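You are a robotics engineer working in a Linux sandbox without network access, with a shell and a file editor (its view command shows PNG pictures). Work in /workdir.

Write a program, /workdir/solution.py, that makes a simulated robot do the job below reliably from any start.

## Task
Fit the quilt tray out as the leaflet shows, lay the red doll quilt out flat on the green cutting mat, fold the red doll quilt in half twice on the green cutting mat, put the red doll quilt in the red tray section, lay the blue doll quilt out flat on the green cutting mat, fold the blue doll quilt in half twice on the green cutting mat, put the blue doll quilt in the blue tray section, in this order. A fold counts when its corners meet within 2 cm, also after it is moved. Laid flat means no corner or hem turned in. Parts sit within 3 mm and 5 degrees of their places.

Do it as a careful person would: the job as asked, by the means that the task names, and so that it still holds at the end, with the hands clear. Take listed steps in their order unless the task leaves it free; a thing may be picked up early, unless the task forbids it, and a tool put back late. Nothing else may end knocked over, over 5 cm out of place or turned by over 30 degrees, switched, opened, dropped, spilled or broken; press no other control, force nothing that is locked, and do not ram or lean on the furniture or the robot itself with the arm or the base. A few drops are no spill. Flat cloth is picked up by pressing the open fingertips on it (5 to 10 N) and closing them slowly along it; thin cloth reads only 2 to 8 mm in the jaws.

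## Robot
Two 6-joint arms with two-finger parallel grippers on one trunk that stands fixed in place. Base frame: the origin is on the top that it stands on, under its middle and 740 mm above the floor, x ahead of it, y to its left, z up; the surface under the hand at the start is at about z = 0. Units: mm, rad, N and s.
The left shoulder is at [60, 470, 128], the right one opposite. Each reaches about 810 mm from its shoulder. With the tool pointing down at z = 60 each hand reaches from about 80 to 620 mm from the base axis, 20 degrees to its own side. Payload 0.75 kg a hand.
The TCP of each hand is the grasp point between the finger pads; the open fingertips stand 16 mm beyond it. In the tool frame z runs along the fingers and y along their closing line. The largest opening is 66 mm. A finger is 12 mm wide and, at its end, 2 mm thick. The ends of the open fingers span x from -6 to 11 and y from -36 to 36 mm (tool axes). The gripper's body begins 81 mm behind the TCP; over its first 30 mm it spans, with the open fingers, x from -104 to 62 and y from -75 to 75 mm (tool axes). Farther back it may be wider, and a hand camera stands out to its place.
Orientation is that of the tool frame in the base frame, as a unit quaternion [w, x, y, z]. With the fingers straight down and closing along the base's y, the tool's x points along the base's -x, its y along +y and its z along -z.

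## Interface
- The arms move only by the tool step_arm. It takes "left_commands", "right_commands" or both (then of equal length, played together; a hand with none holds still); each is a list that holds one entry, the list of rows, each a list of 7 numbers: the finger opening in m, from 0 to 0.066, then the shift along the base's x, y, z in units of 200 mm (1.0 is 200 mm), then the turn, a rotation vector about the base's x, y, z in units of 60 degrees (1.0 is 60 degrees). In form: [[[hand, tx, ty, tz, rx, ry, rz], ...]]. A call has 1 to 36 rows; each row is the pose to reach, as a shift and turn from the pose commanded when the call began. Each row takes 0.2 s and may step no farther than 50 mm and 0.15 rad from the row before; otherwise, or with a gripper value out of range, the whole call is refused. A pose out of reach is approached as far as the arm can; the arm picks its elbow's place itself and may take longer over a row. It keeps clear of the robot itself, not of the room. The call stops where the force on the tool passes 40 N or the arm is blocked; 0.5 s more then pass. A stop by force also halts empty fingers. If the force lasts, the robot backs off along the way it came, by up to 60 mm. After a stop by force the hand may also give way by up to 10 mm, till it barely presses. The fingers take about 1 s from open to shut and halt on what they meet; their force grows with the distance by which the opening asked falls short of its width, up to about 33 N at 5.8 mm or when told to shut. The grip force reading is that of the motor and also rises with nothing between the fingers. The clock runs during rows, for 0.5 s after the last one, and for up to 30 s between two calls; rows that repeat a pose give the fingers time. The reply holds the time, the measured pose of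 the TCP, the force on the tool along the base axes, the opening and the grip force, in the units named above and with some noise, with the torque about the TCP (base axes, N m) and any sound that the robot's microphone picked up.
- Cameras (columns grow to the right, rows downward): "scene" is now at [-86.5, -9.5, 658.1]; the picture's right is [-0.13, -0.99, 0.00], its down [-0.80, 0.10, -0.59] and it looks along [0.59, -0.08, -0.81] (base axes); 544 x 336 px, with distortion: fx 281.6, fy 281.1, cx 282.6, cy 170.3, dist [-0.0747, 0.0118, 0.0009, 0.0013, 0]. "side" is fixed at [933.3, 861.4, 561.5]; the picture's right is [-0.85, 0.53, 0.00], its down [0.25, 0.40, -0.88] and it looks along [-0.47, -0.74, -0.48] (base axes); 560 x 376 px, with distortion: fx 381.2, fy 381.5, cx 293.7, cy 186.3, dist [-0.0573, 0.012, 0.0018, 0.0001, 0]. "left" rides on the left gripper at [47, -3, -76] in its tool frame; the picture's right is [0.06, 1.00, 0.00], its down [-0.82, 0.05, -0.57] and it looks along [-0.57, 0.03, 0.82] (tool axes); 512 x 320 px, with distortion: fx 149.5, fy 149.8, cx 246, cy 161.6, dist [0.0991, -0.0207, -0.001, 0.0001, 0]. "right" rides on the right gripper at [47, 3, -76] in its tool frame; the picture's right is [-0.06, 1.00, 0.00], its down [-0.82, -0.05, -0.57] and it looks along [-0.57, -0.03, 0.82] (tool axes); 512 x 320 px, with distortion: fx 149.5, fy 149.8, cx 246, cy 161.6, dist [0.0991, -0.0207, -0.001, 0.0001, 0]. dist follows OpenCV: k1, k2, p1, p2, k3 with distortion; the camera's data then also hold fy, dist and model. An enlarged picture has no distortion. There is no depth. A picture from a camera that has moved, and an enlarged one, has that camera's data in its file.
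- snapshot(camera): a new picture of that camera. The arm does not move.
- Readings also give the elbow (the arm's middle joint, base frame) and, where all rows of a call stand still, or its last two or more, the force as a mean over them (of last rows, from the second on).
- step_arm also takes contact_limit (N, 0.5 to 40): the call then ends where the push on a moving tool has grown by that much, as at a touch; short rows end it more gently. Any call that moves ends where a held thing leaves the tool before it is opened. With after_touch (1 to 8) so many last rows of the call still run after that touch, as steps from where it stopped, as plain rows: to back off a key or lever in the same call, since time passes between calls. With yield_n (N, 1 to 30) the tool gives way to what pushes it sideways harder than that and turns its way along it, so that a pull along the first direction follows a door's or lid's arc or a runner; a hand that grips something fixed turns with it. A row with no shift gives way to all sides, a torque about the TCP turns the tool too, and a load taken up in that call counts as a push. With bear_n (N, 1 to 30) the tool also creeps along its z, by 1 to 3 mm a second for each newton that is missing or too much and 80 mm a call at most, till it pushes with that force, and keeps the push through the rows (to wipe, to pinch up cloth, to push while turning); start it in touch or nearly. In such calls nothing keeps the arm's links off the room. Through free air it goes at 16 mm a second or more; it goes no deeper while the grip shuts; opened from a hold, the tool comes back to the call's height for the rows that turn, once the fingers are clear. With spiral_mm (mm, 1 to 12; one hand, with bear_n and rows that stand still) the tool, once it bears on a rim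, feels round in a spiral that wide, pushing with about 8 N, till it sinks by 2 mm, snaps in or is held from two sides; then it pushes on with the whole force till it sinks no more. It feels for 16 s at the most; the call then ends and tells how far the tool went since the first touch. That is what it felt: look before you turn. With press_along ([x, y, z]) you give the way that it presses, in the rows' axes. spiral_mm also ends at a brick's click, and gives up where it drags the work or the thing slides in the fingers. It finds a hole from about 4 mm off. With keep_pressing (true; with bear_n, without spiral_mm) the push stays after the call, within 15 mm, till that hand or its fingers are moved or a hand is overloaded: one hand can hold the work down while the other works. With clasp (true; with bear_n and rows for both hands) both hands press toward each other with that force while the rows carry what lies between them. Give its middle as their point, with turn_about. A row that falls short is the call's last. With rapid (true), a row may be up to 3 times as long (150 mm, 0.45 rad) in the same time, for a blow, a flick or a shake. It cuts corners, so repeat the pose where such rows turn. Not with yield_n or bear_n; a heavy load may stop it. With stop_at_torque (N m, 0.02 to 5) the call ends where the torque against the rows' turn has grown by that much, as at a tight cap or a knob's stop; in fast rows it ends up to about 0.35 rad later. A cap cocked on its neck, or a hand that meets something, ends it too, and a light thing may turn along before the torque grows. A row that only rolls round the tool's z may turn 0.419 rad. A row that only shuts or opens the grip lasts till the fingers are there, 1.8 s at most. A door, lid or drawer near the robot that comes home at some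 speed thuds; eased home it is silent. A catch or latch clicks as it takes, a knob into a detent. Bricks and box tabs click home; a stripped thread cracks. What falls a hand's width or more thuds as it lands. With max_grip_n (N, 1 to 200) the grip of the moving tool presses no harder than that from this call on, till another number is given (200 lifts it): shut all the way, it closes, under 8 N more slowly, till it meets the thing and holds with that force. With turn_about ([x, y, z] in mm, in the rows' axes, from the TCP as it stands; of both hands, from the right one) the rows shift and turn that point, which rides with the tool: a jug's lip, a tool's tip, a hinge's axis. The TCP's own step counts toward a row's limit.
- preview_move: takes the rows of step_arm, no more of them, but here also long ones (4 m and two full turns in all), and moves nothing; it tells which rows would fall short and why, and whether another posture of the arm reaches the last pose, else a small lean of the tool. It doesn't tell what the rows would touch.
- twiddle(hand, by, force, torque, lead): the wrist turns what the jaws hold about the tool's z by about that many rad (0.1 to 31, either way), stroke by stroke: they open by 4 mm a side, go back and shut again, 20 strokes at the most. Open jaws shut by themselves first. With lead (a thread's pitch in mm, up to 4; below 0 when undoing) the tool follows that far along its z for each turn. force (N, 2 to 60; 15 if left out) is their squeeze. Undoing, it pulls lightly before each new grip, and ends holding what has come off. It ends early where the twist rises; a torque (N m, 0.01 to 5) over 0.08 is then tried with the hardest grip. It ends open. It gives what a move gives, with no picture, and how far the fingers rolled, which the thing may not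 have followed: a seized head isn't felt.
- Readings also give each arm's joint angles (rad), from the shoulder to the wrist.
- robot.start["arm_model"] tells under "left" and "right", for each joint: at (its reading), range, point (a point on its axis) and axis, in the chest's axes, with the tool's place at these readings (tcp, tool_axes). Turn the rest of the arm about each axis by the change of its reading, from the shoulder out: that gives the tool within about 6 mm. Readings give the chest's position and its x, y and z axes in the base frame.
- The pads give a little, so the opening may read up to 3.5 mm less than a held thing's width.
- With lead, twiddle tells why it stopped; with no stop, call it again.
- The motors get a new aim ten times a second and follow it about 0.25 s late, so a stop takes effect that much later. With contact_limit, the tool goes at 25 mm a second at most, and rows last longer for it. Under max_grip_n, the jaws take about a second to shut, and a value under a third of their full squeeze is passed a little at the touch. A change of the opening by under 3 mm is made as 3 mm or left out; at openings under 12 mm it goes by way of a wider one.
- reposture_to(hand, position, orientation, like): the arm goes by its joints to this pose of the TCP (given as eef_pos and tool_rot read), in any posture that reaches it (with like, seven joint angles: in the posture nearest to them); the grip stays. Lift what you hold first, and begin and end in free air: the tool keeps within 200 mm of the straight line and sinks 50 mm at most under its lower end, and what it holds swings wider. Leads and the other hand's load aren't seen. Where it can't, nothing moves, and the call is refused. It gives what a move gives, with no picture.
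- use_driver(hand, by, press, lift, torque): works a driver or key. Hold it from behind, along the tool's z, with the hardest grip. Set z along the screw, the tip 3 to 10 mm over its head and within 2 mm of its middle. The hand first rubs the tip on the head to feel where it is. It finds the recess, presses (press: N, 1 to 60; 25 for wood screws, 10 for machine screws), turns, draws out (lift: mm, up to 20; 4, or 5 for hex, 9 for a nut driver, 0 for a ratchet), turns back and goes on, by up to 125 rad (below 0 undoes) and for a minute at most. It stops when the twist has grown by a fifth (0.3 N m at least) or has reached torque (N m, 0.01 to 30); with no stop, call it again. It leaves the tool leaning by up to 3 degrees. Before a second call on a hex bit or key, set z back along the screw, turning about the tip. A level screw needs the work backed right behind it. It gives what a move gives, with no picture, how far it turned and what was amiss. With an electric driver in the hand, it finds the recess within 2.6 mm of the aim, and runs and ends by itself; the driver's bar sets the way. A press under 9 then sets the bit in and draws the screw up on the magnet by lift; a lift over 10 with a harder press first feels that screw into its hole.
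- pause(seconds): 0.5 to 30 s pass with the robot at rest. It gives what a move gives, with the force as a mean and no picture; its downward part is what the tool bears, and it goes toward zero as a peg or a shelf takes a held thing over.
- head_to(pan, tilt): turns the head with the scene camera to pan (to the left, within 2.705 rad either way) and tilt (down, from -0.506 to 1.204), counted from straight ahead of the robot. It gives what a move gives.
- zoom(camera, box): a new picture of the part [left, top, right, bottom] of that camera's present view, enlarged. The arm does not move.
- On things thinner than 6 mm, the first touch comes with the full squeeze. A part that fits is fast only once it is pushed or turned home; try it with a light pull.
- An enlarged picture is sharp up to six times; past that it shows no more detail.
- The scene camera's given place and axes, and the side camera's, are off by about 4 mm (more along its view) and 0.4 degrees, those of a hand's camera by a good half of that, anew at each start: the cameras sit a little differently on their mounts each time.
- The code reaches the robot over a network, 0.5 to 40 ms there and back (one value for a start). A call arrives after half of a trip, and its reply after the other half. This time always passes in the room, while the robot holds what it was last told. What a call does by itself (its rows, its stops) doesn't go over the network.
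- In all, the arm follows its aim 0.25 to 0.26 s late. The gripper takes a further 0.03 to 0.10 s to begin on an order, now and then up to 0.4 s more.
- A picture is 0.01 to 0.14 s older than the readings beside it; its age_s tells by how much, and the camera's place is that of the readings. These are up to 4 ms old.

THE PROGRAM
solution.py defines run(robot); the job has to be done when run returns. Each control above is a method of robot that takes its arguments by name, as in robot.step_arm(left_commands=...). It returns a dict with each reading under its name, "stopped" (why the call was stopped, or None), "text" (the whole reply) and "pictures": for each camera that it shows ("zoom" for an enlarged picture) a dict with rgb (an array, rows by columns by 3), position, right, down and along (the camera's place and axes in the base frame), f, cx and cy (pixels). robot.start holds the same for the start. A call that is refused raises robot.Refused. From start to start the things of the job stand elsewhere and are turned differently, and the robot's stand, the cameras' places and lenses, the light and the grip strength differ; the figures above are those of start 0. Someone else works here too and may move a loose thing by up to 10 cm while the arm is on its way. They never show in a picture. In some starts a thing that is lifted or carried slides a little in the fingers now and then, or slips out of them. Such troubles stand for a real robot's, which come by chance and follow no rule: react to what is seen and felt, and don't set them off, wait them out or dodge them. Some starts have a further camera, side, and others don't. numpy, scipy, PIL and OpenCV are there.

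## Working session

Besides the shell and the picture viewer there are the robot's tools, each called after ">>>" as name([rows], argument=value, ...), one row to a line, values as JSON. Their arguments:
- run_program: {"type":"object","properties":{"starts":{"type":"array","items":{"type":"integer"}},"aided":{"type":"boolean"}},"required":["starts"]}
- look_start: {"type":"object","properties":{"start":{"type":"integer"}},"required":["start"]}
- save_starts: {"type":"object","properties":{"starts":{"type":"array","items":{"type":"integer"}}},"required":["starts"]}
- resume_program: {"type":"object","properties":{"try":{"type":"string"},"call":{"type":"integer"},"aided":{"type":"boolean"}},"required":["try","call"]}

Start 0 reads:
t: 0.0
left_eef_pos: [395.7, 469.9, 203.2]
left_tool_rot: [-0.007, 0.0, 1.0, 0.001]
left_wrist_force: [0.0, 0.0, 0.3]
left_torque: [0.01, 0.03, 0.01]
left_finger_gap: 66.0
left_gripper_force: 0.0
left_joint angles: [0.002, -0.066, 0.0, 1.731, -0.002, 1.491, 0.002]
left_elbow: [100.0, 469.9, 430.9]
right_eef_pos: [292.7, -299.1, 335.6]
right_tool_rot: [-0.004, 0.0, 1.0, -0.004]
right_wrist_force: [0.0, 0.6, 0.2]
right_torque: [0.01, 0.01, 0.01]
right_finger_gap: 66.0
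right_gripper_force: 0.2
right_joint angles: [0.634, -0.166, 0.0, 1.391, -0.002, 1.93, 0.632]
right_elbow: [67.0, -465.0, 433.9]
chest position: [-0.1, -0.0, 127.9]
chest axes: [[1.0, 0.0, 0.0], [0.0, 1.0, 0.0], [0.0, 0.0, 1.0]]
head pan, tilt: [-0.129, 0.939]
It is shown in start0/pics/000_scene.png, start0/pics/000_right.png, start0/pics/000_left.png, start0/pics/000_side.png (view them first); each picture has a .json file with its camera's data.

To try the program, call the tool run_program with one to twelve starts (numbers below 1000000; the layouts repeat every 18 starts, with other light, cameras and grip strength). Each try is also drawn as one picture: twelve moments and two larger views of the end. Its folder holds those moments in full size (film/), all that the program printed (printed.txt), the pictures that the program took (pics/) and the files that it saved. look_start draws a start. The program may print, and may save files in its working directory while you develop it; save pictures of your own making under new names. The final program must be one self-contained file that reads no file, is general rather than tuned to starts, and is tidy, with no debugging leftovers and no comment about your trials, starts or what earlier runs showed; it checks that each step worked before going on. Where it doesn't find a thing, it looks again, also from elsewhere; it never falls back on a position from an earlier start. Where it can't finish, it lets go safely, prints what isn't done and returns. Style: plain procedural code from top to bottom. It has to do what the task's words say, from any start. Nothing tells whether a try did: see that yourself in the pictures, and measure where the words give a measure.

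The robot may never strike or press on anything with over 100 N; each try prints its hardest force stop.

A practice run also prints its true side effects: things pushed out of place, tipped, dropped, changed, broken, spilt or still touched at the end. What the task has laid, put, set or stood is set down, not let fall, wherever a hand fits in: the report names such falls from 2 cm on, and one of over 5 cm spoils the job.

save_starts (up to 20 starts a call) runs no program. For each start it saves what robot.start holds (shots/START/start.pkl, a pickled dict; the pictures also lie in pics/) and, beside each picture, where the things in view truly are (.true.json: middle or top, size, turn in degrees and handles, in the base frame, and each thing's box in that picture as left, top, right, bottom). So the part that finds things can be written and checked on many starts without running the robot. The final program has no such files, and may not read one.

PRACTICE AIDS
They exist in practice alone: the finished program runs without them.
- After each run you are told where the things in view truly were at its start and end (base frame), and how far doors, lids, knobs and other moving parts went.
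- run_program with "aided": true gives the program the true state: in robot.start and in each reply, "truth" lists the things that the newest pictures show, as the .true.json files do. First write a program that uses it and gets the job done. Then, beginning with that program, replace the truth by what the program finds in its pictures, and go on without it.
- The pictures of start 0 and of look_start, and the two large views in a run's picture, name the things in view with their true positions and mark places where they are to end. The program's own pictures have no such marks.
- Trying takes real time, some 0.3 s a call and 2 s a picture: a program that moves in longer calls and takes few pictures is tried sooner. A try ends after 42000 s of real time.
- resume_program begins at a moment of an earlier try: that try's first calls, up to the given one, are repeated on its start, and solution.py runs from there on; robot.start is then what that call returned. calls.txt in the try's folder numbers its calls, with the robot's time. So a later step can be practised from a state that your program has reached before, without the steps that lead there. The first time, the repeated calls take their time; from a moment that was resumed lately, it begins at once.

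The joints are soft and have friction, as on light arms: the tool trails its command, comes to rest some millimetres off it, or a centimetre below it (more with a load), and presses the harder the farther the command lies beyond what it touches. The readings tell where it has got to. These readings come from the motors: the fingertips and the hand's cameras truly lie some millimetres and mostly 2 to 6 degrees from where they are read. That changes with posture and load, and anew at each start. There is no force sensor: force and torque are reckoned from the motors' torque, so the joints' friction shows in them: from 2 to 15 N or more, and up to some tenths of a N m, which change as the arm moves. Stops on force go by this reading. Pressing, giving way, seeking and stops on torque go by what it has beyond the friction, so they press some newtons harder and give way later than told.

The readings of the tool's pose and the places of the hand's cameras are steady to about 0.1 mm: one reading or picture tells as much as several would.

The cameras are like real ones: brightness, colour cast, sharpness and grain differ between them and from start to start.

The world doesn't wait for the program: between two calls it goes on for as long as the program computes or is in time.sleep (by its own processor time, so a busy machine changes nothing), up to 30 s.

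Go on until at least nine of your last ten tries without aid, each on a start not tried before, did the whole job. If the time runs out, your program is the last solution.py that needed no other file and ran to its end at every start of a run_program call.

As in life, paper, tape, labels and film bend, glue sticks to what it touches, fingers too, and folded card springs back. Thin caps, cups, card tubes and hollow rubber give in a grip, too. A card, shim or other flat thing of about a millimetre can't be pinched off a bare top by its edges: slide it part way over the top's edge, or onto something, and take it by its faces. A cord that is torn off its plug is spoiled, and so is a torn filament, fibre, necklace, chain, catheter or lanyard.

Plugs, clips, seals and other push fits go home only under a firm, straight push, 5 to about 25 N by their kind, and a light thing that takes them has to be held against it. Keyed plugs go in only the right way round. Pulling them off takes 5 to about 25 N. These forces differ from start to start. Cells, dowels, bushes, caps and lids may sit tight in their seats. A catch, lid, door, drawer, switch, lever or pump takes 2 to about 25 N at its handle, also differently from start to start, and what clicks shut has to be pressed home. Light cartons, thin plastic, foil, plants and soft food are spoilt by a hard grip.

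```bash
cd /workdir; ls -laR . | head -50; cat start0/pics/*.json; nproc; free -g; python3 -V
```

```text
.:
total 16
drwxr-xr-x  4 agent agent 4096 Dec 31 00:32 .
drwxr-xr-x 22 root  root  4096 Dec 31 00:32 ..
drwxr-xr-x  2 agent agent 4096 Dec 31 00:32 pics
drwxr-xr-x  3 agent agent 4096 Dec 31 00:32 start0

./pics:
total 8
drwxr-xr-x 2 agent agent 4096 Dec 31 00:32 .
drwxr-xr-x 4 agent agent 4096 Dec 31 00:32 ..

./start0:
total 12
drwxr-xr-x 3 agent agent 4096 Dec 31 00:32 .
drwxr-xr-x 4 agent agent 4096 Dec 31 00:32 ..
drwxr-xr-x 2 agent agent 4096 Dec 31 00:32 pics

./start0/pics:
total 1064
drwxr-xr-x 2 agent agent   4096 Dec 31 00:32 .
drwxr-xr-x 3 agent agent   4096 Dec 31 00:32 ..
-rw-r--r-- 1 agent agent    273 Jan  1  1970 000_left.json
-rw-r--r-- 1 agent agent 226375 Jan  1  1970 000_left.png
-rw-r--r-- 1 agent agent    276 Jan  1  1970 000_right.json
-rw-r--r-- 1 agent agent 247348 Jan  1  1970 000_right.png
-rw-r--r-- 1 agent agent    272 Jan  1  1970 000_scene.json
-rw-r--r-- 1 agent agent 290247 Jan  1  1970 000_scene.png
-rw-r--r-- 1 agent agent    269 Jan  1  1970 000_side.json
-rw-r--r-- 1 agent agent 291193 Jan  1  1970 000_side.png
{"position": [348.0, 466.9, 278.8], "right": [-0.0601, 0.9982, 0.0023], "down": [0.8245, 0.0483, 0.5637], "along": [0.5626, 0.0357, -0.8259], "f": 149.5, "cx": 246.0, "cy": 161.6, "fy": 149.8, "dist": [0.0991, -0.0207, -0.001, 0.0001, 0], "model": "radial", "age_s": 0.041}{"position": [246.0, -295.4, 411.0], "right": [0.0595, 0.9982, -0.0098], "down": [0.8211, -0.0433, 0.5691], "along": [0.5675, -0.0419, -0.8222], "f": 149.5, "cx": 246.0, "cy": 161.6, "fy": 149.8, "dist": [0.0991, -0.0207, -0.001, 0.0001, 0], "model": "radial", "age_s": 0.048}{"position": [-86.5, -9.5, 658.1], "right": [-0.1282, -0.9917, 0.0], "down": [-0.8004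, 0.1035, -0.5904], "along": [0.5855, -0.0757, -0.8071], "f": 281.6, "cx": 282.6, "cy": 170.3, "fy": 281.1, "dist": [-0.0747, 0.0118, 0.0009, 0.0013, 0], "model": "radial", "age_s": 0.02}{"position": [933.3, 861.4, 561.5], "right": [-0.8454, 0.5342, 0.0], "down": [0.254, 0.4019, -0.8798], "along": [-0.47, -0.7437, -0.4754], "f": 381.2, "cx": 293.7, "cy": 186.3, "fy": 381.5, "dist": [-0.0573, 0.012, 0.0018, 0.0001, 0], "model": "radial", "age_s": 0.028}2
               total        used        free      shared  buff/cache   available
Mem:               3           0           3           0           0           3
Swap:              0           0           0
Python 3.13.15
```

View /workdir/start0/pics/000_scene.png

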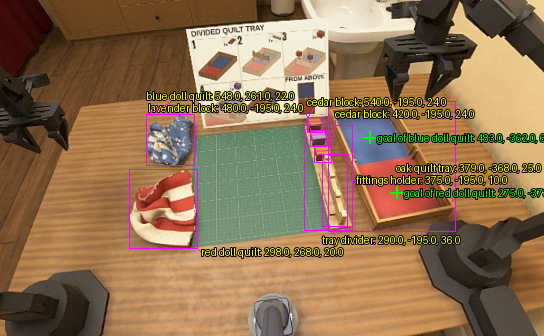

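View /workdir/start0/pics/000_right.png

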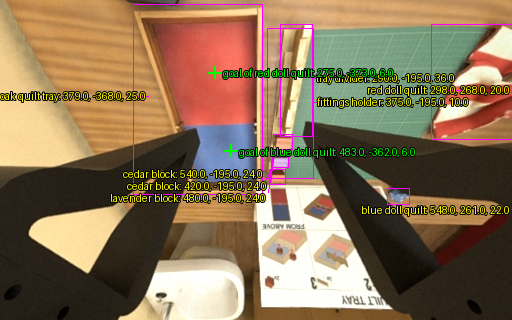

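View /workdir/start0/pics/000_left.png

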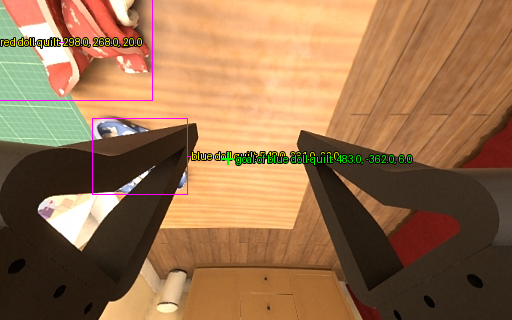

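View /workdir/start0/pics/000_side.png

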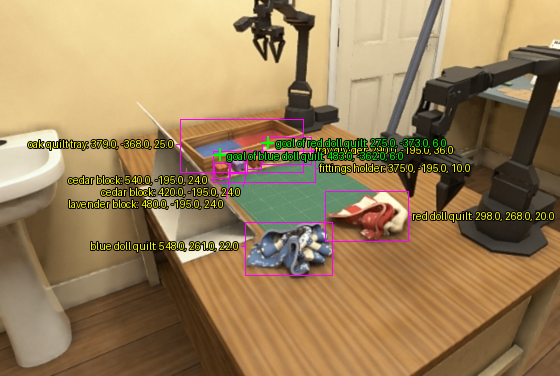

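>>> save_starts(starts=[0,1,2,3,4,5,6,7,8,9,10,11,12,13,14,15,16,17])

```text
shots/0: start.pkl, pics/000_scene.true.json, pics/000_right.true.json, pics/000_left.true.json, pics/000_side.true.json
shots/1: start.pkl, pics/000_scene.true.json, pics/000_right.true.json, pics/000_left.true.json, pics/000_side.true.json
shots/2: start.pkl, pics/000_scene.true.json, pics/000_right.true.json, pics/000_left.true.json, pics/000_side.true.json
shots/3: start.pkl, pics/000_scene.true.json, pics/000_right.true.json, pics/000_left.true.json, pics/000_side.true.json
shots/4: start.pkl, pics/000_scene.true.json, pics/000_right.true.json, pics/000_left.true.json, pics/000_side.true.json
shots/5: start.pkl, pics/000_scene.true.json, pics/000_right.true.json, pics/000_left.true.json, pics/000_side.true.json
shots/6: start.pkl, pics/000_scene.true.json, pics/000_right.true.json, pics/000_left.true.json, pics/000_side.true.json
shots/7: start.pkl, pics/000_scene.true.json, pics/000_right.true.json, pics/000_left.true.json, pics/000_side.true.json
shots/8: start.pkl, pics/000_scene.true.json, pics/000_right.true.json, pics/000_left.true.json, pics/000_side.true.json
shots/9: start.pkl, pics/000_scene.true.json, pics/000_right.true.json, pics/000_left.true.json, pics/000_side.true.json
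shots/10: start.pkl, pics/000_scene.true.json, pics/000_right.true.json, pics/000_left.true.json, pics/000_side.true.json
shots/11: start.pkl, pics/000_scene.true.json, pics/000_right.true.json, pics/000_left.true.json, pics/000_side.true.json
shots/12: start.pkl, pics/000_scene.true.json, pics/000_right.true.json, pics/000_left.true.json, pics/000_side.true.json
shots/13: start.pkl, pics/000_scene.true.json, pics/000_right.true.json, pics/000_left.true.json, pics/000_side.true.json
shots/14: start.pkl, pics/000_scene.true.json, pics/000_right.true.json, pics/000_left.true.json, pics/000_side.true.json
shots/15: start.pkl, pics/000_scene.true.json, pics/000_right.true.json, pics/000_left.true.json, pics/000_side.true.json
shots/16: start.pkl, pics/000_scene.true.json, pics/000_right.true.json, pics/000_left.true.json, pics/000_side.true.json
shots/17: start.pkl, pics/000_scene.true.json, pics/000_right.true.json, pics/000_left.true.json, pics/000_side.true.json
```

```bash
cd /workdir; cat shots/0/pics/000_scene.true.json; echo; python3 -c "
import pickle,pprint
d=pickle.load(open('shots/0/start.pkl','rb'))
for k,v in d.items():
    if k=='pictures':
        for c,p in v.items(): print(c,{a:(b if a!='rgb' else b.shape) for a,b in p.items()})
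    else: print(k,':',v)
"; pip list 2>/dev/null; which gcc g++ cc
```

```text
{"time_s": 0.0, "things": [{"name": "oak quilt tray", "centre": [379.0, -368.0, 25.0], "size": [212.0, 406.0, 50.0], "yaw": -87.0, "tilt": 0, "foot_top_z": [0.0, 50.0], "box": [328, 101, 455, 231]}, {"name": "tray divider", "centre": [290.0, -195.0, 36.0], "size": [194.0, 12.0, 56.0], "yaw": 0.0, "tilt": 0, "foot_top_z": [8.0, 64.0], "box": [322, 154, 347, 226]}, {"name": "cedar block", "centre": [420.0, -195.0, 24.0], "size": [32.0, 40.0, 32.0], "yaw": 0.0, "tilt": 0, "foot_top_z": [8.0, 40.0], "box": [314, 145, 331, 162]}, {"name": "lavender block", "centre": [480.0, -195.0, 24.0], "size": [32.0, 40.0, 32.0], "yaw": 0.0, "tilt": 0, "foot_top_z": [8.0, 40.0], "box": [310, 130, 326, 146]}, {"name": "cedar block", "centre": [540.0, -195.0, 24.0], "size": [32.0, 40.0, 32.0], "yaw": 0.0, "tilt": 0, "foot_top_z": [8.0, 40.0], "box": [307, 117, 322, 132]}, {"name": "red doll quilt", "centre": [298.0, 268.0, 20.0], "corners": [[377.0, 326.0, 10.0], [225.0, 301.0, 20.0], [192.0, 182.0, 3.0], [418.0, 199.0, 22.0]], "top_z": 68.0, "own_corners": [[296.0, 264.0, 3.0], [377.0, 326.0, 10.0], [418.0, 199.0, 22.0], [221.0, 178.0, 3.0]], "lies_open": 0.35, "box": [129, 169, 197, 248]}, {"name": "green cutting mat", "top": [380.0, 0.0, 0.0], "size": [380.0, 380.0], "yaw": -90.0}, {"name": "red tray section", "top": [275.0, -373.0, 6.0], "size": [192.0, 178.0], "yaw": -87.0}, {"name": "blue doll quilt", "centre": [548.0, 261.0, 22.0], "corners": [[598.0, 334.0, 14.0], [487.0, 317.0, 10.0], [457.0, 226.0, 27.0], [641.0, 210.0, 3.0]], "top_z": 74.0, "own_corners": [[460.0, 265.0, 3.0], [576.0, 327.0, 3.0], [668.0, 245.0, 9.0], [546.0, 264.0, 74.0]], "lies_open": 0.28, "box": [146, 114, 194, 165]}, {"name": "blue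 tray section", "top": [483.0, -362.0, 6.0], "size": [192.0, 178.0], "yaw": -87.0}, {"name": "fittings holder", "centre": [375.0, -195.0, 10.0], "size": [56.0, 370.0, 20.0], "yaw": -90.0, "tilt": 0, "foot_top_z": [0.0, 20.0], "box": [304, 125, 352, 230]}]}
stopped : None
text : t: 0.0
left_eef_pos: [395.7, 469.9, 203.2]
left_tool_rot: [-0.007, 0.0, 1.0, 0.001]
left_wrist_force: [0.0, 0.0, 0.3]
left_torque: [0.01, 0.03, 0.01]
left_finger_gap: 66.0
left_gripper_force: 0.0
left_joint angles: [0.002, -0.066, 0.0, 1.731, -0.002, 1.491, 0.002]
left_elbow: [100.0, 469.9, 430.9]
right_eef_pos: [292.7, -299.1, 335.6]
right_tool_rot: [-0.004, 0.0, 1.0, -0.004]
right_wrist_force: [0.0, 0.6, 0.2]
right_torque: [0.01, 0.01, 0.01]
right_finger_gap: 66.0
right_gripper_force: 0.2
right_joint angles: [0.634, -0.166, 0.0, 1.391, -0.002, 1.93, 0.632]
right_elbow: [67.0, -465.0, 433.9]
chest position: [-0.1, -0.0, 127.9]
chest axes: [[1.0, 0.0, 0.0], [0.0, 1.0, 0.0], [0.0, 0.0, 1.0]]
head pan, tilt: [-0.129, 0.939]
t : 0.0
left_eef_pos : [395.7, 469.9, 203.2]
left_tool_rot : [-0.007, 0.0, 1.0, 0.001]
left_wrist_force : [0.0, 0.0, 0.3]
left_torque : [0.01, 0.03, 0.01]
left_finger_gap : 66.0
left_gripper_force : 0.0
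left_joint angles : [0.002, -0.066, 0.0, 1.731, -0.002, 1.491, 0.002]
left_elbow : [100.0, 469.9, 430.9]
right_eef_pos : [292.7, -299.1, 335.6]
right_tool_rot : [-0.004, 0.0, 1.0, -0.004]
right_wrist_force : [0.0, 0.6, 0.2]
right_torque : [0.01, 0.01, 0.01]
right_finger_gap : 66.0
right_gripper_force : 0.2
right_joint angles : [0.634, -0.166, 0.0, 1.391, -0.002, 1.93, 0.632]
right_elbow : [67.0, -465.0, 433.9]
chest position : [-0.1, -0.0, 127.9]
chest axes : [[1.0, 0.0, 0.0], [0.0, 1.0, 0.0], [0.0, 0.0, 1.0]]
head pan, tilt : [-0.129, 0.939]
scene {'position': array([-86.5,  -9.5, 658.1]), 'right': array([-0.1282, -0.9917,  0.    ]), 'down': array([-0.8004,  0.1035, -0.5904]), 'along': array([ 0.5855, -0.0757, -0.8071]), 'f': 281.6, 'cx': 282.6, 'cy': 170.3, 'fy': 281.1, 'dist': array([-0.0747,  0.0118,  0.0009,  0.0013,  0.    ]), 'model': 'radial', 'age_s': 0.02, 'rgb': (336, 544, 3)}
right {'position': array([ 246. , -295.4,  411. ]), 'right': array([ 0.0595,  0.9982, -0.0098]), 'down': array([ 0.8211, -0.0433,  0.5691]), 'along': array([ 0.5675, -0.0419, -0.8222]), 'f': 149.5, 'cx': 246.0, 'cy': 161.6, 'fy': 149.8, 'dist': array([ 0.0991, -0.0207, -0.001 ,  0.0001,  0.    ]), 'model': 'radial', 'age_s': 0.048, 'rgb': (320, 512, 3)}
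left {'position': array([348. , 466.9, 278.8]), 'right': array([-0.0601,  0.9982,  0.0023]), 'down': array([0.8245, 0.0483, 0.5637]), 'along': array([ 0.5626,  0.0357, -0.8259]), 'f': 149.5, 'cx': 246.0, 'cy': 161.6, 'fy': 149.8, 'dist': array([ 0.0991, -0.0207, -0.001 ,  0.0001,  0.    ]), 'model': 'radial', 'age_s': 0.041, 'rgb': (320, 512, 3)}
side {'position': array([933.3, 861.4, 561.5]), 'right': array([-0.8454,  0.5342,  0.    ]), 'down': array([ 0.254 ,  0.4019, -0.8798]), 'along': array([-0.47  , -0.7437, -0.4754]), 'f': 381.2, 'cx': 293.7, 'cy': 186.3, 'fy': 381.5, 'dist': array([-0.0573,  0.012 ,  0.0018,  0.0001,  0.    ]), 'model': 'radial', 'age_s': 0.028, 'rgb': (376, 560, 3)}
arm_model : {'left': {'at': [0.00175, -0.06545, 0.0, 1.73119, -0.00175, 1.49121, 0.00175], 'range': [[-3.05433, 3.05433], [-1.81514, 1.22173], [0.0, 0.0], [0.03491, 3.10669], [-3.05433, 3.05433], [-1.8326, 2.19911], [-3.05433, 3.05433]], 'point': [[60.0, 470.0, -48.0], [60.0, 470.0, 0.0], [60.0, 470.0, 0.0], [99.8, 469.9, 303.3], [298.9, 469.6, 284.3], [398.4, 469.4, 274.9], [396.8, 469.6, 170.1]], 'axis': [[0.0, 0.0, -1.0], [0.0018, 1.0, 0.0], [0.0, 0.0, 0.0], [0.0018, 1.0, 0.0], [-0.9955, 0.0018, 0.0948], [0.0019, 1.0, 0.0018], [0.0153, -0.0018, 0.9999]], 'slides': [False, False, False, False, False, False, False], 'tcp': [395.4, 469.8, 75.1], 'tool_axes': [[-0.9999, -0.0006, 0.0145], [-0.0006, 1.0, 0.0018], [-0.0145, 0.0018, -0.9999]]}, 'right': {'at': [0.63373, -0.1665, 0.0, 1.39155, -0.00157, 1.92964, 0.63181], 'range': [[-3.05433, 3.05433], [-1.81514, 1.22173], [0.0, 0.0], [0.03491, 3.10669], [-3.05433, 3.05433], [-1.8326, 2.19911], [-3.05433, 3.05433]], 'point': [[60.0, -470.0, -48.0], [60.0, -470.0, 0.0], [60.0, -470.0, 0.0], [67.3, -464.7, 305.8], [218.9, -353.2, 373.5], [294.7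, -297.5, 407.4], [293.7, -298.5, 302.7]], 'axis': [[0.0, 0.0, 1.0], [-0.5922, 0.8058, 0.0], [0.0, 0.0, 0.0], [-0.5922, 0.8058, 0.0], [0.7581, 0.5571, 0.3389], [-0.5918, 0.8061, -0.0015], [-0.0097, -0.009, -0.9999]], 'slides': [False, False, False, False, False, False, False], 'tcp': [292.8, -299.3, 207.7], 'tool_axes': [[-1.0, -0.0005, 0.0089], [-0.0006, 1.0, -0.009], [-0.0089, -0.009, -0.9999]]}}which: no gcc in (/usr/local/sbin:/usr/local/bin:/usr/sbin:/usr/bin:/sbin:/bin)
which: no g++ in (/usr/local/sbin:/usr/local/bin:/usr/sbin:/usr/bin:/sbin:/bin)
which: no cc in (/usr/local/sbin:/usr/local/bin:/usr/sbin:/usr/bin:/sbin:/bin)
```

```bash
cd /workdir; mkdir -p tmp; python3 -c "
import cv2,numpy as np
for k in range(2):
    ims=[cv2.imread(f'shots/{i}/pics/000_scene.png') for i in range(k*9,k*9+9)]
    print([i.shape for i in ims])
    ims=[cv2.resize(i,(544,336)) for i in ims]
    for j,i in enumerate(ims): cv2.putText(i,str(k*9+j),(5,20),0,0.7,(0,255,255),2)
    cv2.imwrite(f'tmp/m{k}.png',np.vstack([np.hstack(ims[r*3:r*3+3]) for r in range(3)]))
"
```

```text
[(336, 544, 3), (336, 544, 3), (336, 544, 3), (336, 544, 3), (336, 544, 3), (336, 544, 3), (336, 544, 3), (336, 544, 3), (336, 544, 3)]
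[(336, 544, 3), (336, 544, 3), (336, 544, 3), (336, 544, 3), (336, 544, 3), (336, 544, 3), (336, 544, 3), (336, 544, 3), (336, 544, 3)]
```

View /workdir/tmp/m0.png

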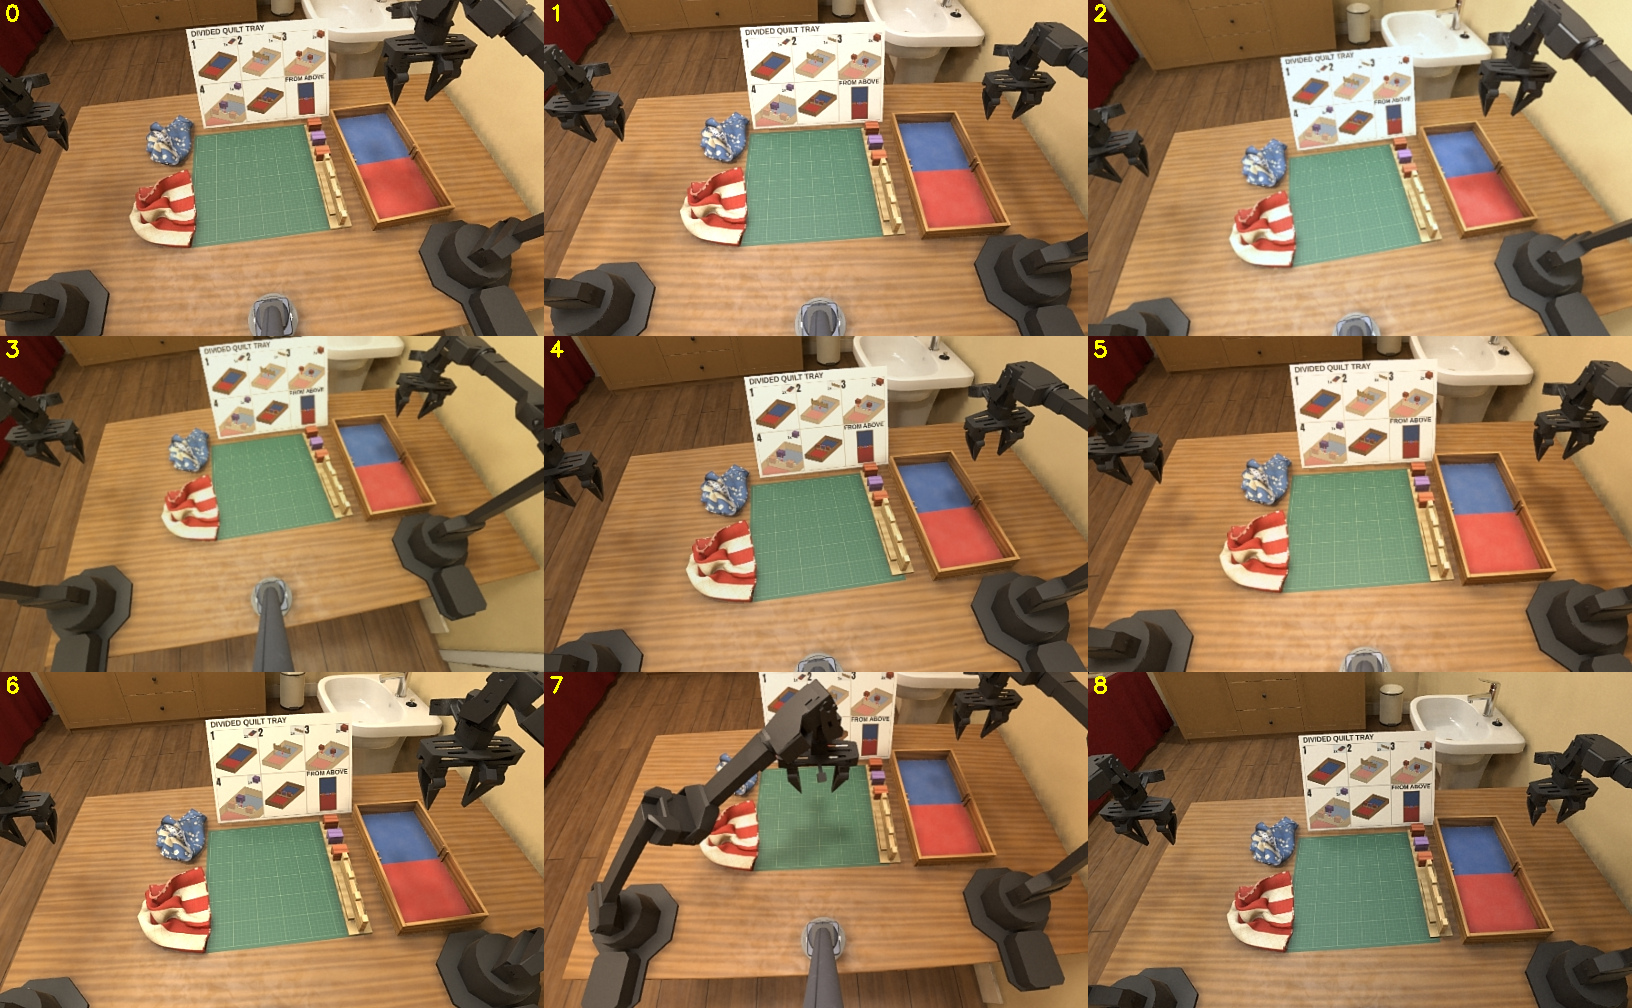

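View /workdir/tmp/m1.png

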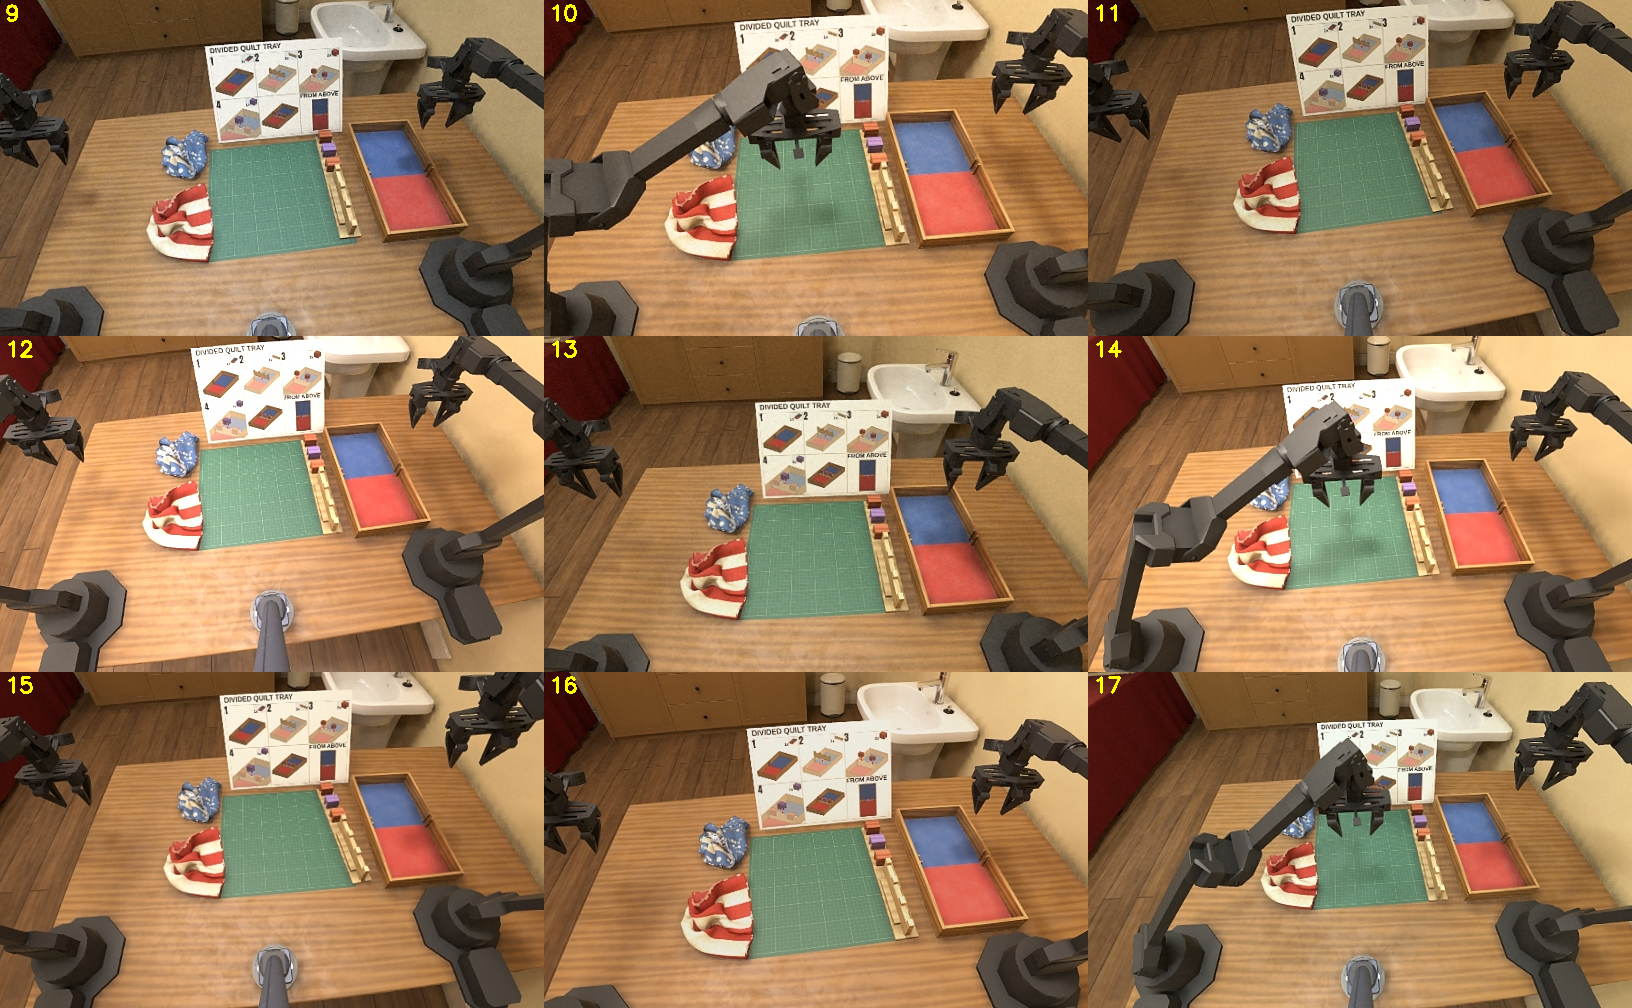

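```bash
cd /workdir; python3 -c "
import json,pickle
for i in range(10,18):
    d=json.load(open(f'shots/{i}/pics/000_scene.true.json'))
    s=pickle.load(open(f'shots/{i}/start.pkl','rb'))
    print('==',i, list(s['pictures']), s['left_eef_pos'], s['right_eef_pos'], s['head pan, tilt'], s['pictures']['scene']['f'])
    for t in d['things']:
        if 'section' in t['name'] or 'block' in t['name']: continue
        if 'quilt' in t['name'] and 'tray' not in t['name']: print('  ',t['name'],t['centre'],t['top_z'],t['lies_open'], t['own_corners'])
        else: print('  ',t['name'],t.get('centre',t.get('top')),t['size'],t['yaw'])
"
cat > solution.py <<'E'
import numpy as np, time
def run(robot):
    print([a for a in dir(robot) if not a.startswith('_')])
    for box in ([180,15,335,130],[185,30,260,85],[230,30,305,85],[265,25,335,85],[190,75,265,130],[235,75,305,130],[270,70,335,125],[300,110,360,170],[305,145,365,235],[340,135,430,180],[120,160,210,255],[135,105,205,175]):
        r=robot.zoom(camera='scene',box=box)
        p=r['pictures']['zoom']
        print({k:(v if k!='rgb' else v.shape) for k,v in p.items()})
    print(r['text'])
    print(r.keys())
    r=robot.zoom(camera='right',box=[250,10,330,200])
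    r=robot.zoom(camera='right',box=[150,100,280,160])
    r=robot.zoom(camera='side',box=[170,110,330,200])
    print(r.get('truth'))
E
```

```text
== 10 ['scene', 'right', 'left', 'side'] [287.4, 19.2, 222.7] [395.5, -471.0, 214.5] [-0.093, 0.918] 308.4
   oak quilt tray [378.0, -350.0, 25.0] [212.0, 406.0, 50.0] -91.0
   tray divider [290.0, -195.0, 36.0] [194.0, 12.0, 56.0] 0.0
   red doll quilt [298.0, 268.0, 20.0] 68.0 0.35 [[296.0, 264.0, 3.0], [377.0, 326.0, 10.0], [418.0, 199.0, 22.0], [221.0, 178.0, 3.0]]
   green cutting mat [380.0, 0.0, 0.0] [380.0, 380.0] -90.0
   blue doll quilt [548.0, 261.0, 22.0] 74.0 0.28 [[460.0, 265.0, 3.0], [576.0, 327.0, 3.0], [668.0, 245.0, 9.0], [546.0, 264.0, 74.0]]
   fittings holder [375.0, -195.0, 10.0] [56.0, 370.0, 20.0] -90.0
   quilt tray leaflet [690.0, -50.0, 133.0] [420.0, 193.0, 265.0] -90.0
== 11 ['scene', 'right', 'left', 'side'] [395.7, 469.6, 203.9] [395.0, -469.8, 202.8] [-0.143, 0.974] 276.9
   oak quilt tray [375.0, -406.0, 25.0] [212.0, 406.0, 50.0] -88.0
   tray divider [297.0, -237.0, 36.0] [194.0, 12.0, 56.0] 3.0
   red doll quilt [298.0, 218.0, 20.0] 68.0 0.35 [[296.0, 214.0, 3.0], [377.0, 276.0, 10.0], [418.0, 149.0, 22.0], [221.0, 128.0, 3.0]]
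   green cutting mat [380.0, -50.0, 0.0] [380.0, 380.0] -90.0
   blue doll quilt [548.0, 211.0, 22.0] 74.0 0.28 [[460.0, 215.0, 3.0], [576.0, 277.0, 3.0], [668.0, 195.0, 9.0], [546.0, 214.0, 74.0]]
   fittings holder [381.0, -233.0, 10.0] [56.0, 370.0, 20.0] -87.0
== 12 ['scene', 'right', 'left', 'side'] [395.7, 469.7, 203.5] [395.3, -470.8, 203.3] [-0.141, 1.031] 253.9
   oak quilt tray [372.0, -356.0, 25.0] [212.0, 406.0, 50.0] -89.0
   tray divider [290.0, -195.0, 36.0] [194.0, 12.0, 56.0] 0.0
   red doll quilt [298.0, 268.0, 20.0] 68.0 0.35 [[296.0, 264.0, 3.0], [377.0, 326.0, 10.0], [418.0, 199.0, 22.0], [221.0, 178.0, 3.0]]
   green cutting mat [380.0, 0.0, 0.0] [380.0, 380.0] -90.0
   blue doll quilt [548.0, 261.0, 22.0] 74.0 0.28 [[460.0, 265.0, 3.0], [576.0, 327.0, 3.0], [668.0, 245.0, 9.0], [546.0, 264.0, 74.0]]
   fittings holder [375.0, -195.0, 10.0] [56.0, 370.0, 20.0] -90.0
== 13 ['scene', 'right', 'left', 'side'] [396.3, 471.0, 242.6] [371.9, -348.7, 247.8] [-0.058, 0.815] 288.3
   oak quilt tray [378.0, -359.0, 25.0] [212.0, 406.0, 50.0] -90.0
   tray divider [290.0, -195.0, 36.0] [194.0, 12.0, 56.0] 0.0
   red doll quilt [298.0, 268.0, 20.0] 68.0 0.35 [[296.0, 264.0, 3.0], [377.0, 326.0, 10.0], [418.0, 199.0, 22.0], [221.0, 178.0, 3.0]]
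   green cutting mat [380.0, 0.0, 0.0] [380.0, 380.0] -90.0
   blue doll quilt [548.0, 261.0, 22.0] 74.0 0.28 [[460.0, 265.0, 3.0], [576.0, 327.0, 3.0], [668.0, 245.0, 9.0], [546.0, 264.0, 74.0]]
   fittings holder [375.0, -195.0, 10.0] [56.0, 370.0, 20.0] -90.0
== 14 ['scene', 'right', 'left', 'side'] [288.9, 6.7, 222.6] [395.8, -470.8, 219.3] [-0.108, 0.902] 265.3
   oak quilt tray [379.0, -370.0, 25.0] [212.0, 406.0, 50.0] -93.0
   tray divider [290.0, -195.0, 36.0] [194.0, 12.0, 56.0] 0.0
   red doll quilt [298.0, 268.0, 20.0] 68.0 0.35 [[296.0, 264.0, 3.0], [377.0, 326.0, 10.0], [418.0, 199.0, 22.0], [221.0, 178.0, 3.0]]
   green cutting mat [380.0, 0.0, 0.0] [380.0, 380.0] -90.0
   blue doll quilt [548.0, 261.0, 22.0] 74.0 0.28 [[460.0, 265.0, 3.0], [576.0, 327.0, 3.0], [668.0, 245.0, 9.0], [546.0, 264.0, 74.0]]
   fittings holder [375.0, -195.0, 10.0] [56.0, 370.0, 20.0] -90.0
   quilt tray leaflet [689.0, -31.0, 133.0] [420.0, 193.0, 265.0] -90.0
== 15 ['scene', 'right', 'left', 'side'] [395.6, 470.9, 203.5] [312.6, -434.8, 321.1] [-0.096, 0.967] 262.9
   oak quilt tray [379.0, -417.0, 25.0] [212.0, 406.0, 50.0] -90.0
   tray divider [299.0, -245.0, 36.0] [194.0, 12.0, 56.0] 6.0
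   red doll quilt [298.0, 218.0, 20.0] 68.0 0.35 [[296.0, 214.0, 3.0], [377.0, 276.0, 10.0], [418.0, 149.0, 22.0], [221.0, 128.0, 3.0]]
   green cutting mat [380.0, -50.0, 0.0] [380.0, 380.0] -90.0
   blue doll quilt [548.0, 211.0, 22.0] 74.0 0.28 [[460.0, 215.0, 3.0], [576.0, 277.0, 3.0], [668.0, 195.0, 9.0], [546.0, 214.0, 74.0]]
   fittings holder [384.0, -236.0, 10.0] [56.0, 370.0, 20.0] -84.0
== 16 ['scene', 'right', 'left', 'side'] [395.6, 468.9, 203.4] [394.8, -470.9, 203.0] [-0.129, 0.827] 299.9
   oak quilt tray [381.0, -418.0, 25.0] [212.0, 406.0, 50.0] -92.0
   tray divider [290.0, -234.0, 36.0] [194.0, 12.0, 56.0] 1.0
   red doll quilt [298.0, 218.0, 20.0] 68.0 0.35 [[296.0, 214.0, 3.0], [377.0, 276.0, 10.0], [418.0, 149.0, 22.0], [221.0, 128.0, 3.0]]
   green cutting mat [380.0, -50.0, 0.0] [380.0, 380.0] -90.0
   blue doll quilt [548.0, 211.0, 22.0] 74.0 0.28 [[460.0, 215.0, 3.0], [576.0, 277.0, 3.0], [668.0, 195.0, 9.0], [546.0, 214.0, 74.0]]
   fittings holder [375.0, -233.0, 10.0] [56.0, 370.0, 20.0] -89.0
== 17 ['scene', 'right', 'left', 'side'] [288.8, -3.6, 222.8] [330.2, -426.2, 306.9] [-0.077, 0.909] 242.8
   oak quilt tray [385.0, -410.0, 25.0] [212.0, 406.0, 50.0] -90.0
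   tray divider [290.0, -229.0, 36.0] [194.0, 12.0, 56.0] 0.0
   red doll quilt [298.0, 218.0, 20.0] 68.0 0.35 [[296.0, 214.0, 3.0], [377.0, 276.0, 10.0], [418.0, 149.0, 22.0], [221.0, 128.0, 3.0]]
   green cutting mat [380.0, -50.0, 0.0] [380.0, 380.0] -90.0
   blue doll quilt [548.0, 211.0, 22.0] 74.0 0.28 [[460.0, 215.0, 3.0], [576.0, 277.0, 3.0], [668.0, 195.0, 9.0], [546.0, 214.0, 74.0]]
   fittings holder [375.0, -229.0, 10.0] [56.0, 370.0, 20.0] -90.0
   quilt tray leaflet [690.0, -100.0, 133.0] [420.0, 193.0, 265.0] -90.0
```

>>> run_program(starts=[0], aided=true)

```text
start 0: the program ran to its end; ended at 0 s after 15 calls; force stops 0; side effects: none; picture: runs/002_start0/film.png
truly, at the start (base frame, mm): oak quilt tray middle [379.0, -368.0, 25.0], turned -87.0 degrees; tray divider middle [290.0, -195.0, 36.0], turned 0.0 degrees; cedar block middle [420.0, -195.0, 24.0], turned 0.0 degrees; lavender block middle [480.0, -195.0, 24.0], turned 0.0 degrees; cedar block middle [540.0, -195.0, 24.0], turned 0.0 degrees; red doll quilt middle [298.0, 268.0, 20.0], its own corners [[296.0, 264.0, 3.0], [377.0, 326.0, 10.0], [418.0, 199.0, 22.0], [221.0, 178.0, 3.0]], 35% lying open; green cutting mat top [380.0, 0.0, 0.0], turned -90.0 degrees; red tray section top [275.0, -373.0, 6.0], turned -87.0 degrees; blue doll quilt middle [548.0, 261.0, 22.0], its own corners [[460.0, 265.0, 3.0], [576.0, 327.0, 3.0], [668.0, 245.0, 9.0], [546.0, 264.0, 74.0]], 28% lying open; blue tray section top [483.0, -362.0, 6.0], turned -87.0 degrees; fittings holder middle [375.0, -195.0, 10.0], turned -90.0 degrees
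truly, at the end (base frame, mm): oak quilt tray middle [379.0, -368.0, 25.0], turned -87.0 degrees; tray divider middle [290.0, -195.0, 36.0], turned 0.0 degrees; cedar block middle [420.0, -195.0, 24.0], turned 0.0 degrees; lavender block middle [480.0, -195.0, 24.0], turned 0.0 degrees; cedar block middle [540.0, -195.0, 24.0], turned 0.0 degrees; red doll quilt middle [298.0, 268.0, 20.0], its own corners [[296.0, 264.0, 3.0], [377.0, 326.0, 10.0], [418.0, 199.0, 22.0], [221.0, 178.0, 3.0]], 35% lying open; green cutting mat top [380.0, 0.0, 0.0], turned -90.0 degrees; red tray section top [275.0, -373.0, 6.0], turned -87.0 degrees; blue doll quilt middle [548.0, 261.0, 22.0], its own corners [[460.0, 265.0, 3.0], [576.0, 327.0, 3.0], [668.0, 245.0, 9.0], [546.0, 264.0, 74.0]], 28% lying open; blue tray section top [483.0, -362.0, 6.0], turned -87.0 degrees; fittings holder middle [375.0, -195.0, 10.0], turned -90.0 degrees
904]), 'along': array([ 0.5855, -0.0757, -0.8071]), 'f': 1650.1, 'cx': -337.0, 'cy': 243.4, 'age_s': 0.03, 'rgb': (333, 544, 3)}
{'position': array([-86.5,  -9.5, 658.1]), 'right': array([-0.1282, -0.9917,  0.    ]), 'down': array([-0.8004,  0.1035, -0.5904]), 'along': array([ 0.5855, -0.0757, -0.8071]), 'f': 954.0, 'cx': 680.5, 'cy': 36.1, 'age_s': 0.03, 'rgb': (333, 544, 3)}
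{'position': array([-86.5,  -9.5, 658.1]), 'right': array([-0.1282, -0.9917,  0.    ]), 'down': array([-0.8004,  0.1035, -0.5904]), 'along': array([ 0.5855, -0.0757, -0.8071]), 'f': 1301.6, 'cx': 803.1, 'cy': 310.8, 'age_s': 0.04, 'rgb': (333, 544, 3)}
4.62 times; it has an f, cx and cy of its own
dict_keys(['stopped', 'text', '4.62 times; it has an f, cx and cy of its own', 'truth', 'pictures'])
[{'name': 'oak quilt tray', 'centre': [379.0, -368.0, 25.0], 'size': [212.0, 406.0, 50.0], 'yaw': -87.0, 'tilt': 0, 'foot_top_z': [0.0, 50.0]}, {'name': 'tray divider', 'centre': [290.0, -195.0, 36.0], 'size': [194.0, 12.0, 56.0], 'yaw': 0.0, 'tilt': 0, 'foot_top_z': [8.0, 64.0]}, {'name': 'cedar block', 'centre': [420.0, -195.0, 24.0], 'size': [32.0, 40.0, 32.0], 'yaw': 0.0, 'tilt': 0, 'foot_top_z': [8.0, 40.0]}, {'name': 'lavender block', 'centre': [480.0, -195.0, 24.0], 'size': [32.0, 40.0, 32.0], 'yaw': 0.0, 'tilt': 0, 'foot_top_z': [8.0, 40.0]}, {'name': 'cedar block', 'centre': [540.0, -195.0, 24.0], 'size': [32.0, 40.0, 32.0], 'yaw': 0.0, 'tilt': 0, 'foot_top_z': [8.0, 40.0]}, {'name': 'red doll quilt', 'centre': [298.0, 268.0, 20.0], 'corners': [[377.0, 326.0, 10.0], [225.0, 301.0, 20.0], [192.0, 182.0, 3.0], [418.0, 199.0, 22.0]], 'top_z': 68.0, 'own_corners': [[296.0, 264.0, 3.0], [377.0, 326.0, 10.0], [418.0, 199.0, 22.0], [221.0, 178.0, 3.0]], 'lies_open': 0.35}, {'name': 'green cutting mat', 'top': [380.0, 0.0, 0.0], 'size': [380.0, 380.0], 'yaw': -90.0}, {'name': 'red tray section', 'top': [275.0, -373.0, 6.0], 'size': [192.0, 178.0], 'yaw': -87.0}, {'name': 'blue doll quilt', 'centre': [548.0, 261.0, 22.0], 'corners': [[598.0, 334.0, 14.0], [487.0, 317.0, 10.0], [457.0, 226.0, 27.0], [641.0, 210.0, 3.0]], 'top_z': 74.0, 'own_corners': [[460.0, 265.0, 3.0], [576.0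, 327.0, 3.0], [668.0, 245.0, 9.0], [546.0, 264.0, 74.0]], 'lies_open': 0.28}, {'name': 'blue tray section', 'top': [483.0, -362.0, 6.0], 'size': [192.0, 178.0], 'yaw': -87.0}, {'name': 'fittings holder', 'centre': [375.0, -195.0, 10.0], 'size': [56.0, 370.0, 20.0], 'yaw': -90.0, 'tilt': 0, 'foot_top_z': [0.0, 20.0]}]
```

```bash
cd /workdir; ls -R runs/002_start0 | head -80; head -c 1500 runs/002_start0/printed.txt; cat runs/002_start0/calls.txt
```

```text
runs/002_start0:
calls.txt
film
film.png
pics
printed.txt
solution.py

runs/002_start0/film:
00_0s.png
01_0s.png
02_0s.png
03_0s.png
04_0s.png
05_0s.png
06_0s.png
07_0s.png
08_0s.png
09_0s.png
10_0s.png
11_0s.png

runs/002_start0/pics:
000_left.json
000_left.png
000_right.json
000_right.png
000_scene.json
000_scene.png
000_side.json
000_side.png
001_zoom.json
001_zoom.png
002_zoom.json
002_zoom.png
003_zoom.json
003_zoom.png
004_zoom.json
004_zoom.png
005_zoom.json
005_zoom.png
006_zoom.json
006_zoom.png
007_zoom.json
007_zoom.png
008_zoom.json
008_zoom.png
009_zoom.json
009_zoom.png
010_zoom.json
010_zoom.png
011_zoom.json
011_zoom.png
012_zoom.json
012_zoom.png
013_zoom.json
013_zoom.png
014_zoom.json
014_zoom.png
015_zoom.json
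015_zoom.png
['Refused', 'start']
{'position': array([-86.5,  -9.5, 658.1]), 'right': array([-0.1282, -0.9917,  0.    ]), 'down': array([-0.8004,  0.1035, -0.5904]), 'along': array([ 0.5855, -0.0757, -0.8071]), 'f': 775.5, 'cx': 344.5, 'cy': 444.1, 'age_s': 0.05, 'rgb': (333, 544, 3)}
{'position': array([-86.5,  -9.5, 658.1]), 'right': array([-0.1282, -0.9917,  0.    ]), 'down': array([-0.8004,  0.1035, -0.5904]), 'along': array([ 0.5855, -0.0757, -0.8071]), 'f': 1594.1, 'cx': 621.3, 'cy': 820.3, 'age_s': 0.026, 'rgb': (333, 544, 3)}
{'position': array([-86.5,  -9.5, 658.1]), 'right': array([-0.1282, -0.9917,  0.    ]), 'down': array([-0.8004,  0.1035, -0.5904]), 'along': array([ 0.5855, -0.0757, -0.8071]), 'f': 1622.3, 'cx': 361.7, 'cy': 828.9, 'age_s': 0.036, 'rgb': (333, 544, 3)}
{'position': array([-86.5,  -9.5, 658.1]), 'right': array([-0.1282, -0.9917,  0.    ]), 'down': array([-0.8004,  0.1035, -0.5904]), 'along': array([ 0.5855, -0.0757, -0.8071]), 'f': 1490.3, 'cx': 178.1, 'cy': 788.5, 'age_s': 0.036, 'rgb': (333, 544, 3)}
{'position': array([-86.5,  -9.5, 658.1]), 'right': array([-0.1282, -0.9917,  0.    ]), 'down': array([-0.8004,  0.1035, -0.5904]), 'along': array([ 0.5855, -0.0757, -0.8071]), 'f': 1648.8, 'cx': 600.1, 'cy': 569.7, 'age_s': 0.046, 'rgb': (333, 544, 3)}
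{'position': array([-86.5,  -9.5, 658.1]), 'right': array([-0.1282, -0.9917,  0.    ]), 'down': array([-0.8004,  0.1035, -0.5904]), 'along': array([ 0.5855, -0.0757, -0.8071]), 'f': 1667.9, 'cx': 347.7, 'cy': 571 0.0 s zoom
2 0.0 s zoom
3 0.1 s zoom
4 0.1 s zoom
5 0.1 s zoom
6 0.1 s zoom
7 0.1 s zoom
8 0.1 s zoom
9 0.1 s zoom
10 0.1 s zoom
11 0.1 s zoom
12 0.1 s zoom
13 0.1 s zoom
14 0.1 s zoom
15 0.1 s zoom
```

```bash
cd /workdir; cat > mont.py <<'E'
import cv2,sys,numpy as np
def mont(out,files,cols=3,w=544,h=336,label=True):
    ims=[]
    for f in files:
        im=cv2.imread(f) if isinstance(f,str) else f
        s=min(w/im.shape[1],h/im.shape[0])
        im=cv2.resize(im,None,fx=s,fy=s,interpolation=cv2.INTER_AREA if s<1 else cv2.INTER_CUBIC)
        c=np.zeros((h,w,3),np.uint8); c[:min(h,im.shape[0]),:min(w,im.shape[1])]=im[:h,:w]
        if label and isinstance(f,str): cv2.putText(c,f.split('/')[-1][:-4],(3,14),0,0.5,(0,255,255),1)
        ims.append(c)
    while len(ims)%cols: ims.append(np.zeros((h,w,3),np.uint8))
    cv2.imwrite(out,np.vstack([np.hstack(ims[i:i+cols]) for i in range(0,len(ims),cols)]))
if __name__=='__main__':
    cols=int(sys.argv[1]); w=int(sys.argv[2]); h=int(sys.argv[3])
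    mont('tmp/m.png',sys.argv[4:],cols,w,h)
E
python3 mont.py 3 544 336 runs/002_start0/pics/00[2-7]_zoom.png; cp tmp/m.png tmp/m0.png;  python3 mont.py 3 544 336 runs/002_start0/pics/00[89]_zoom.png runs/002_start0/pics/01*_zoom.png
```

```text
(no output)
```

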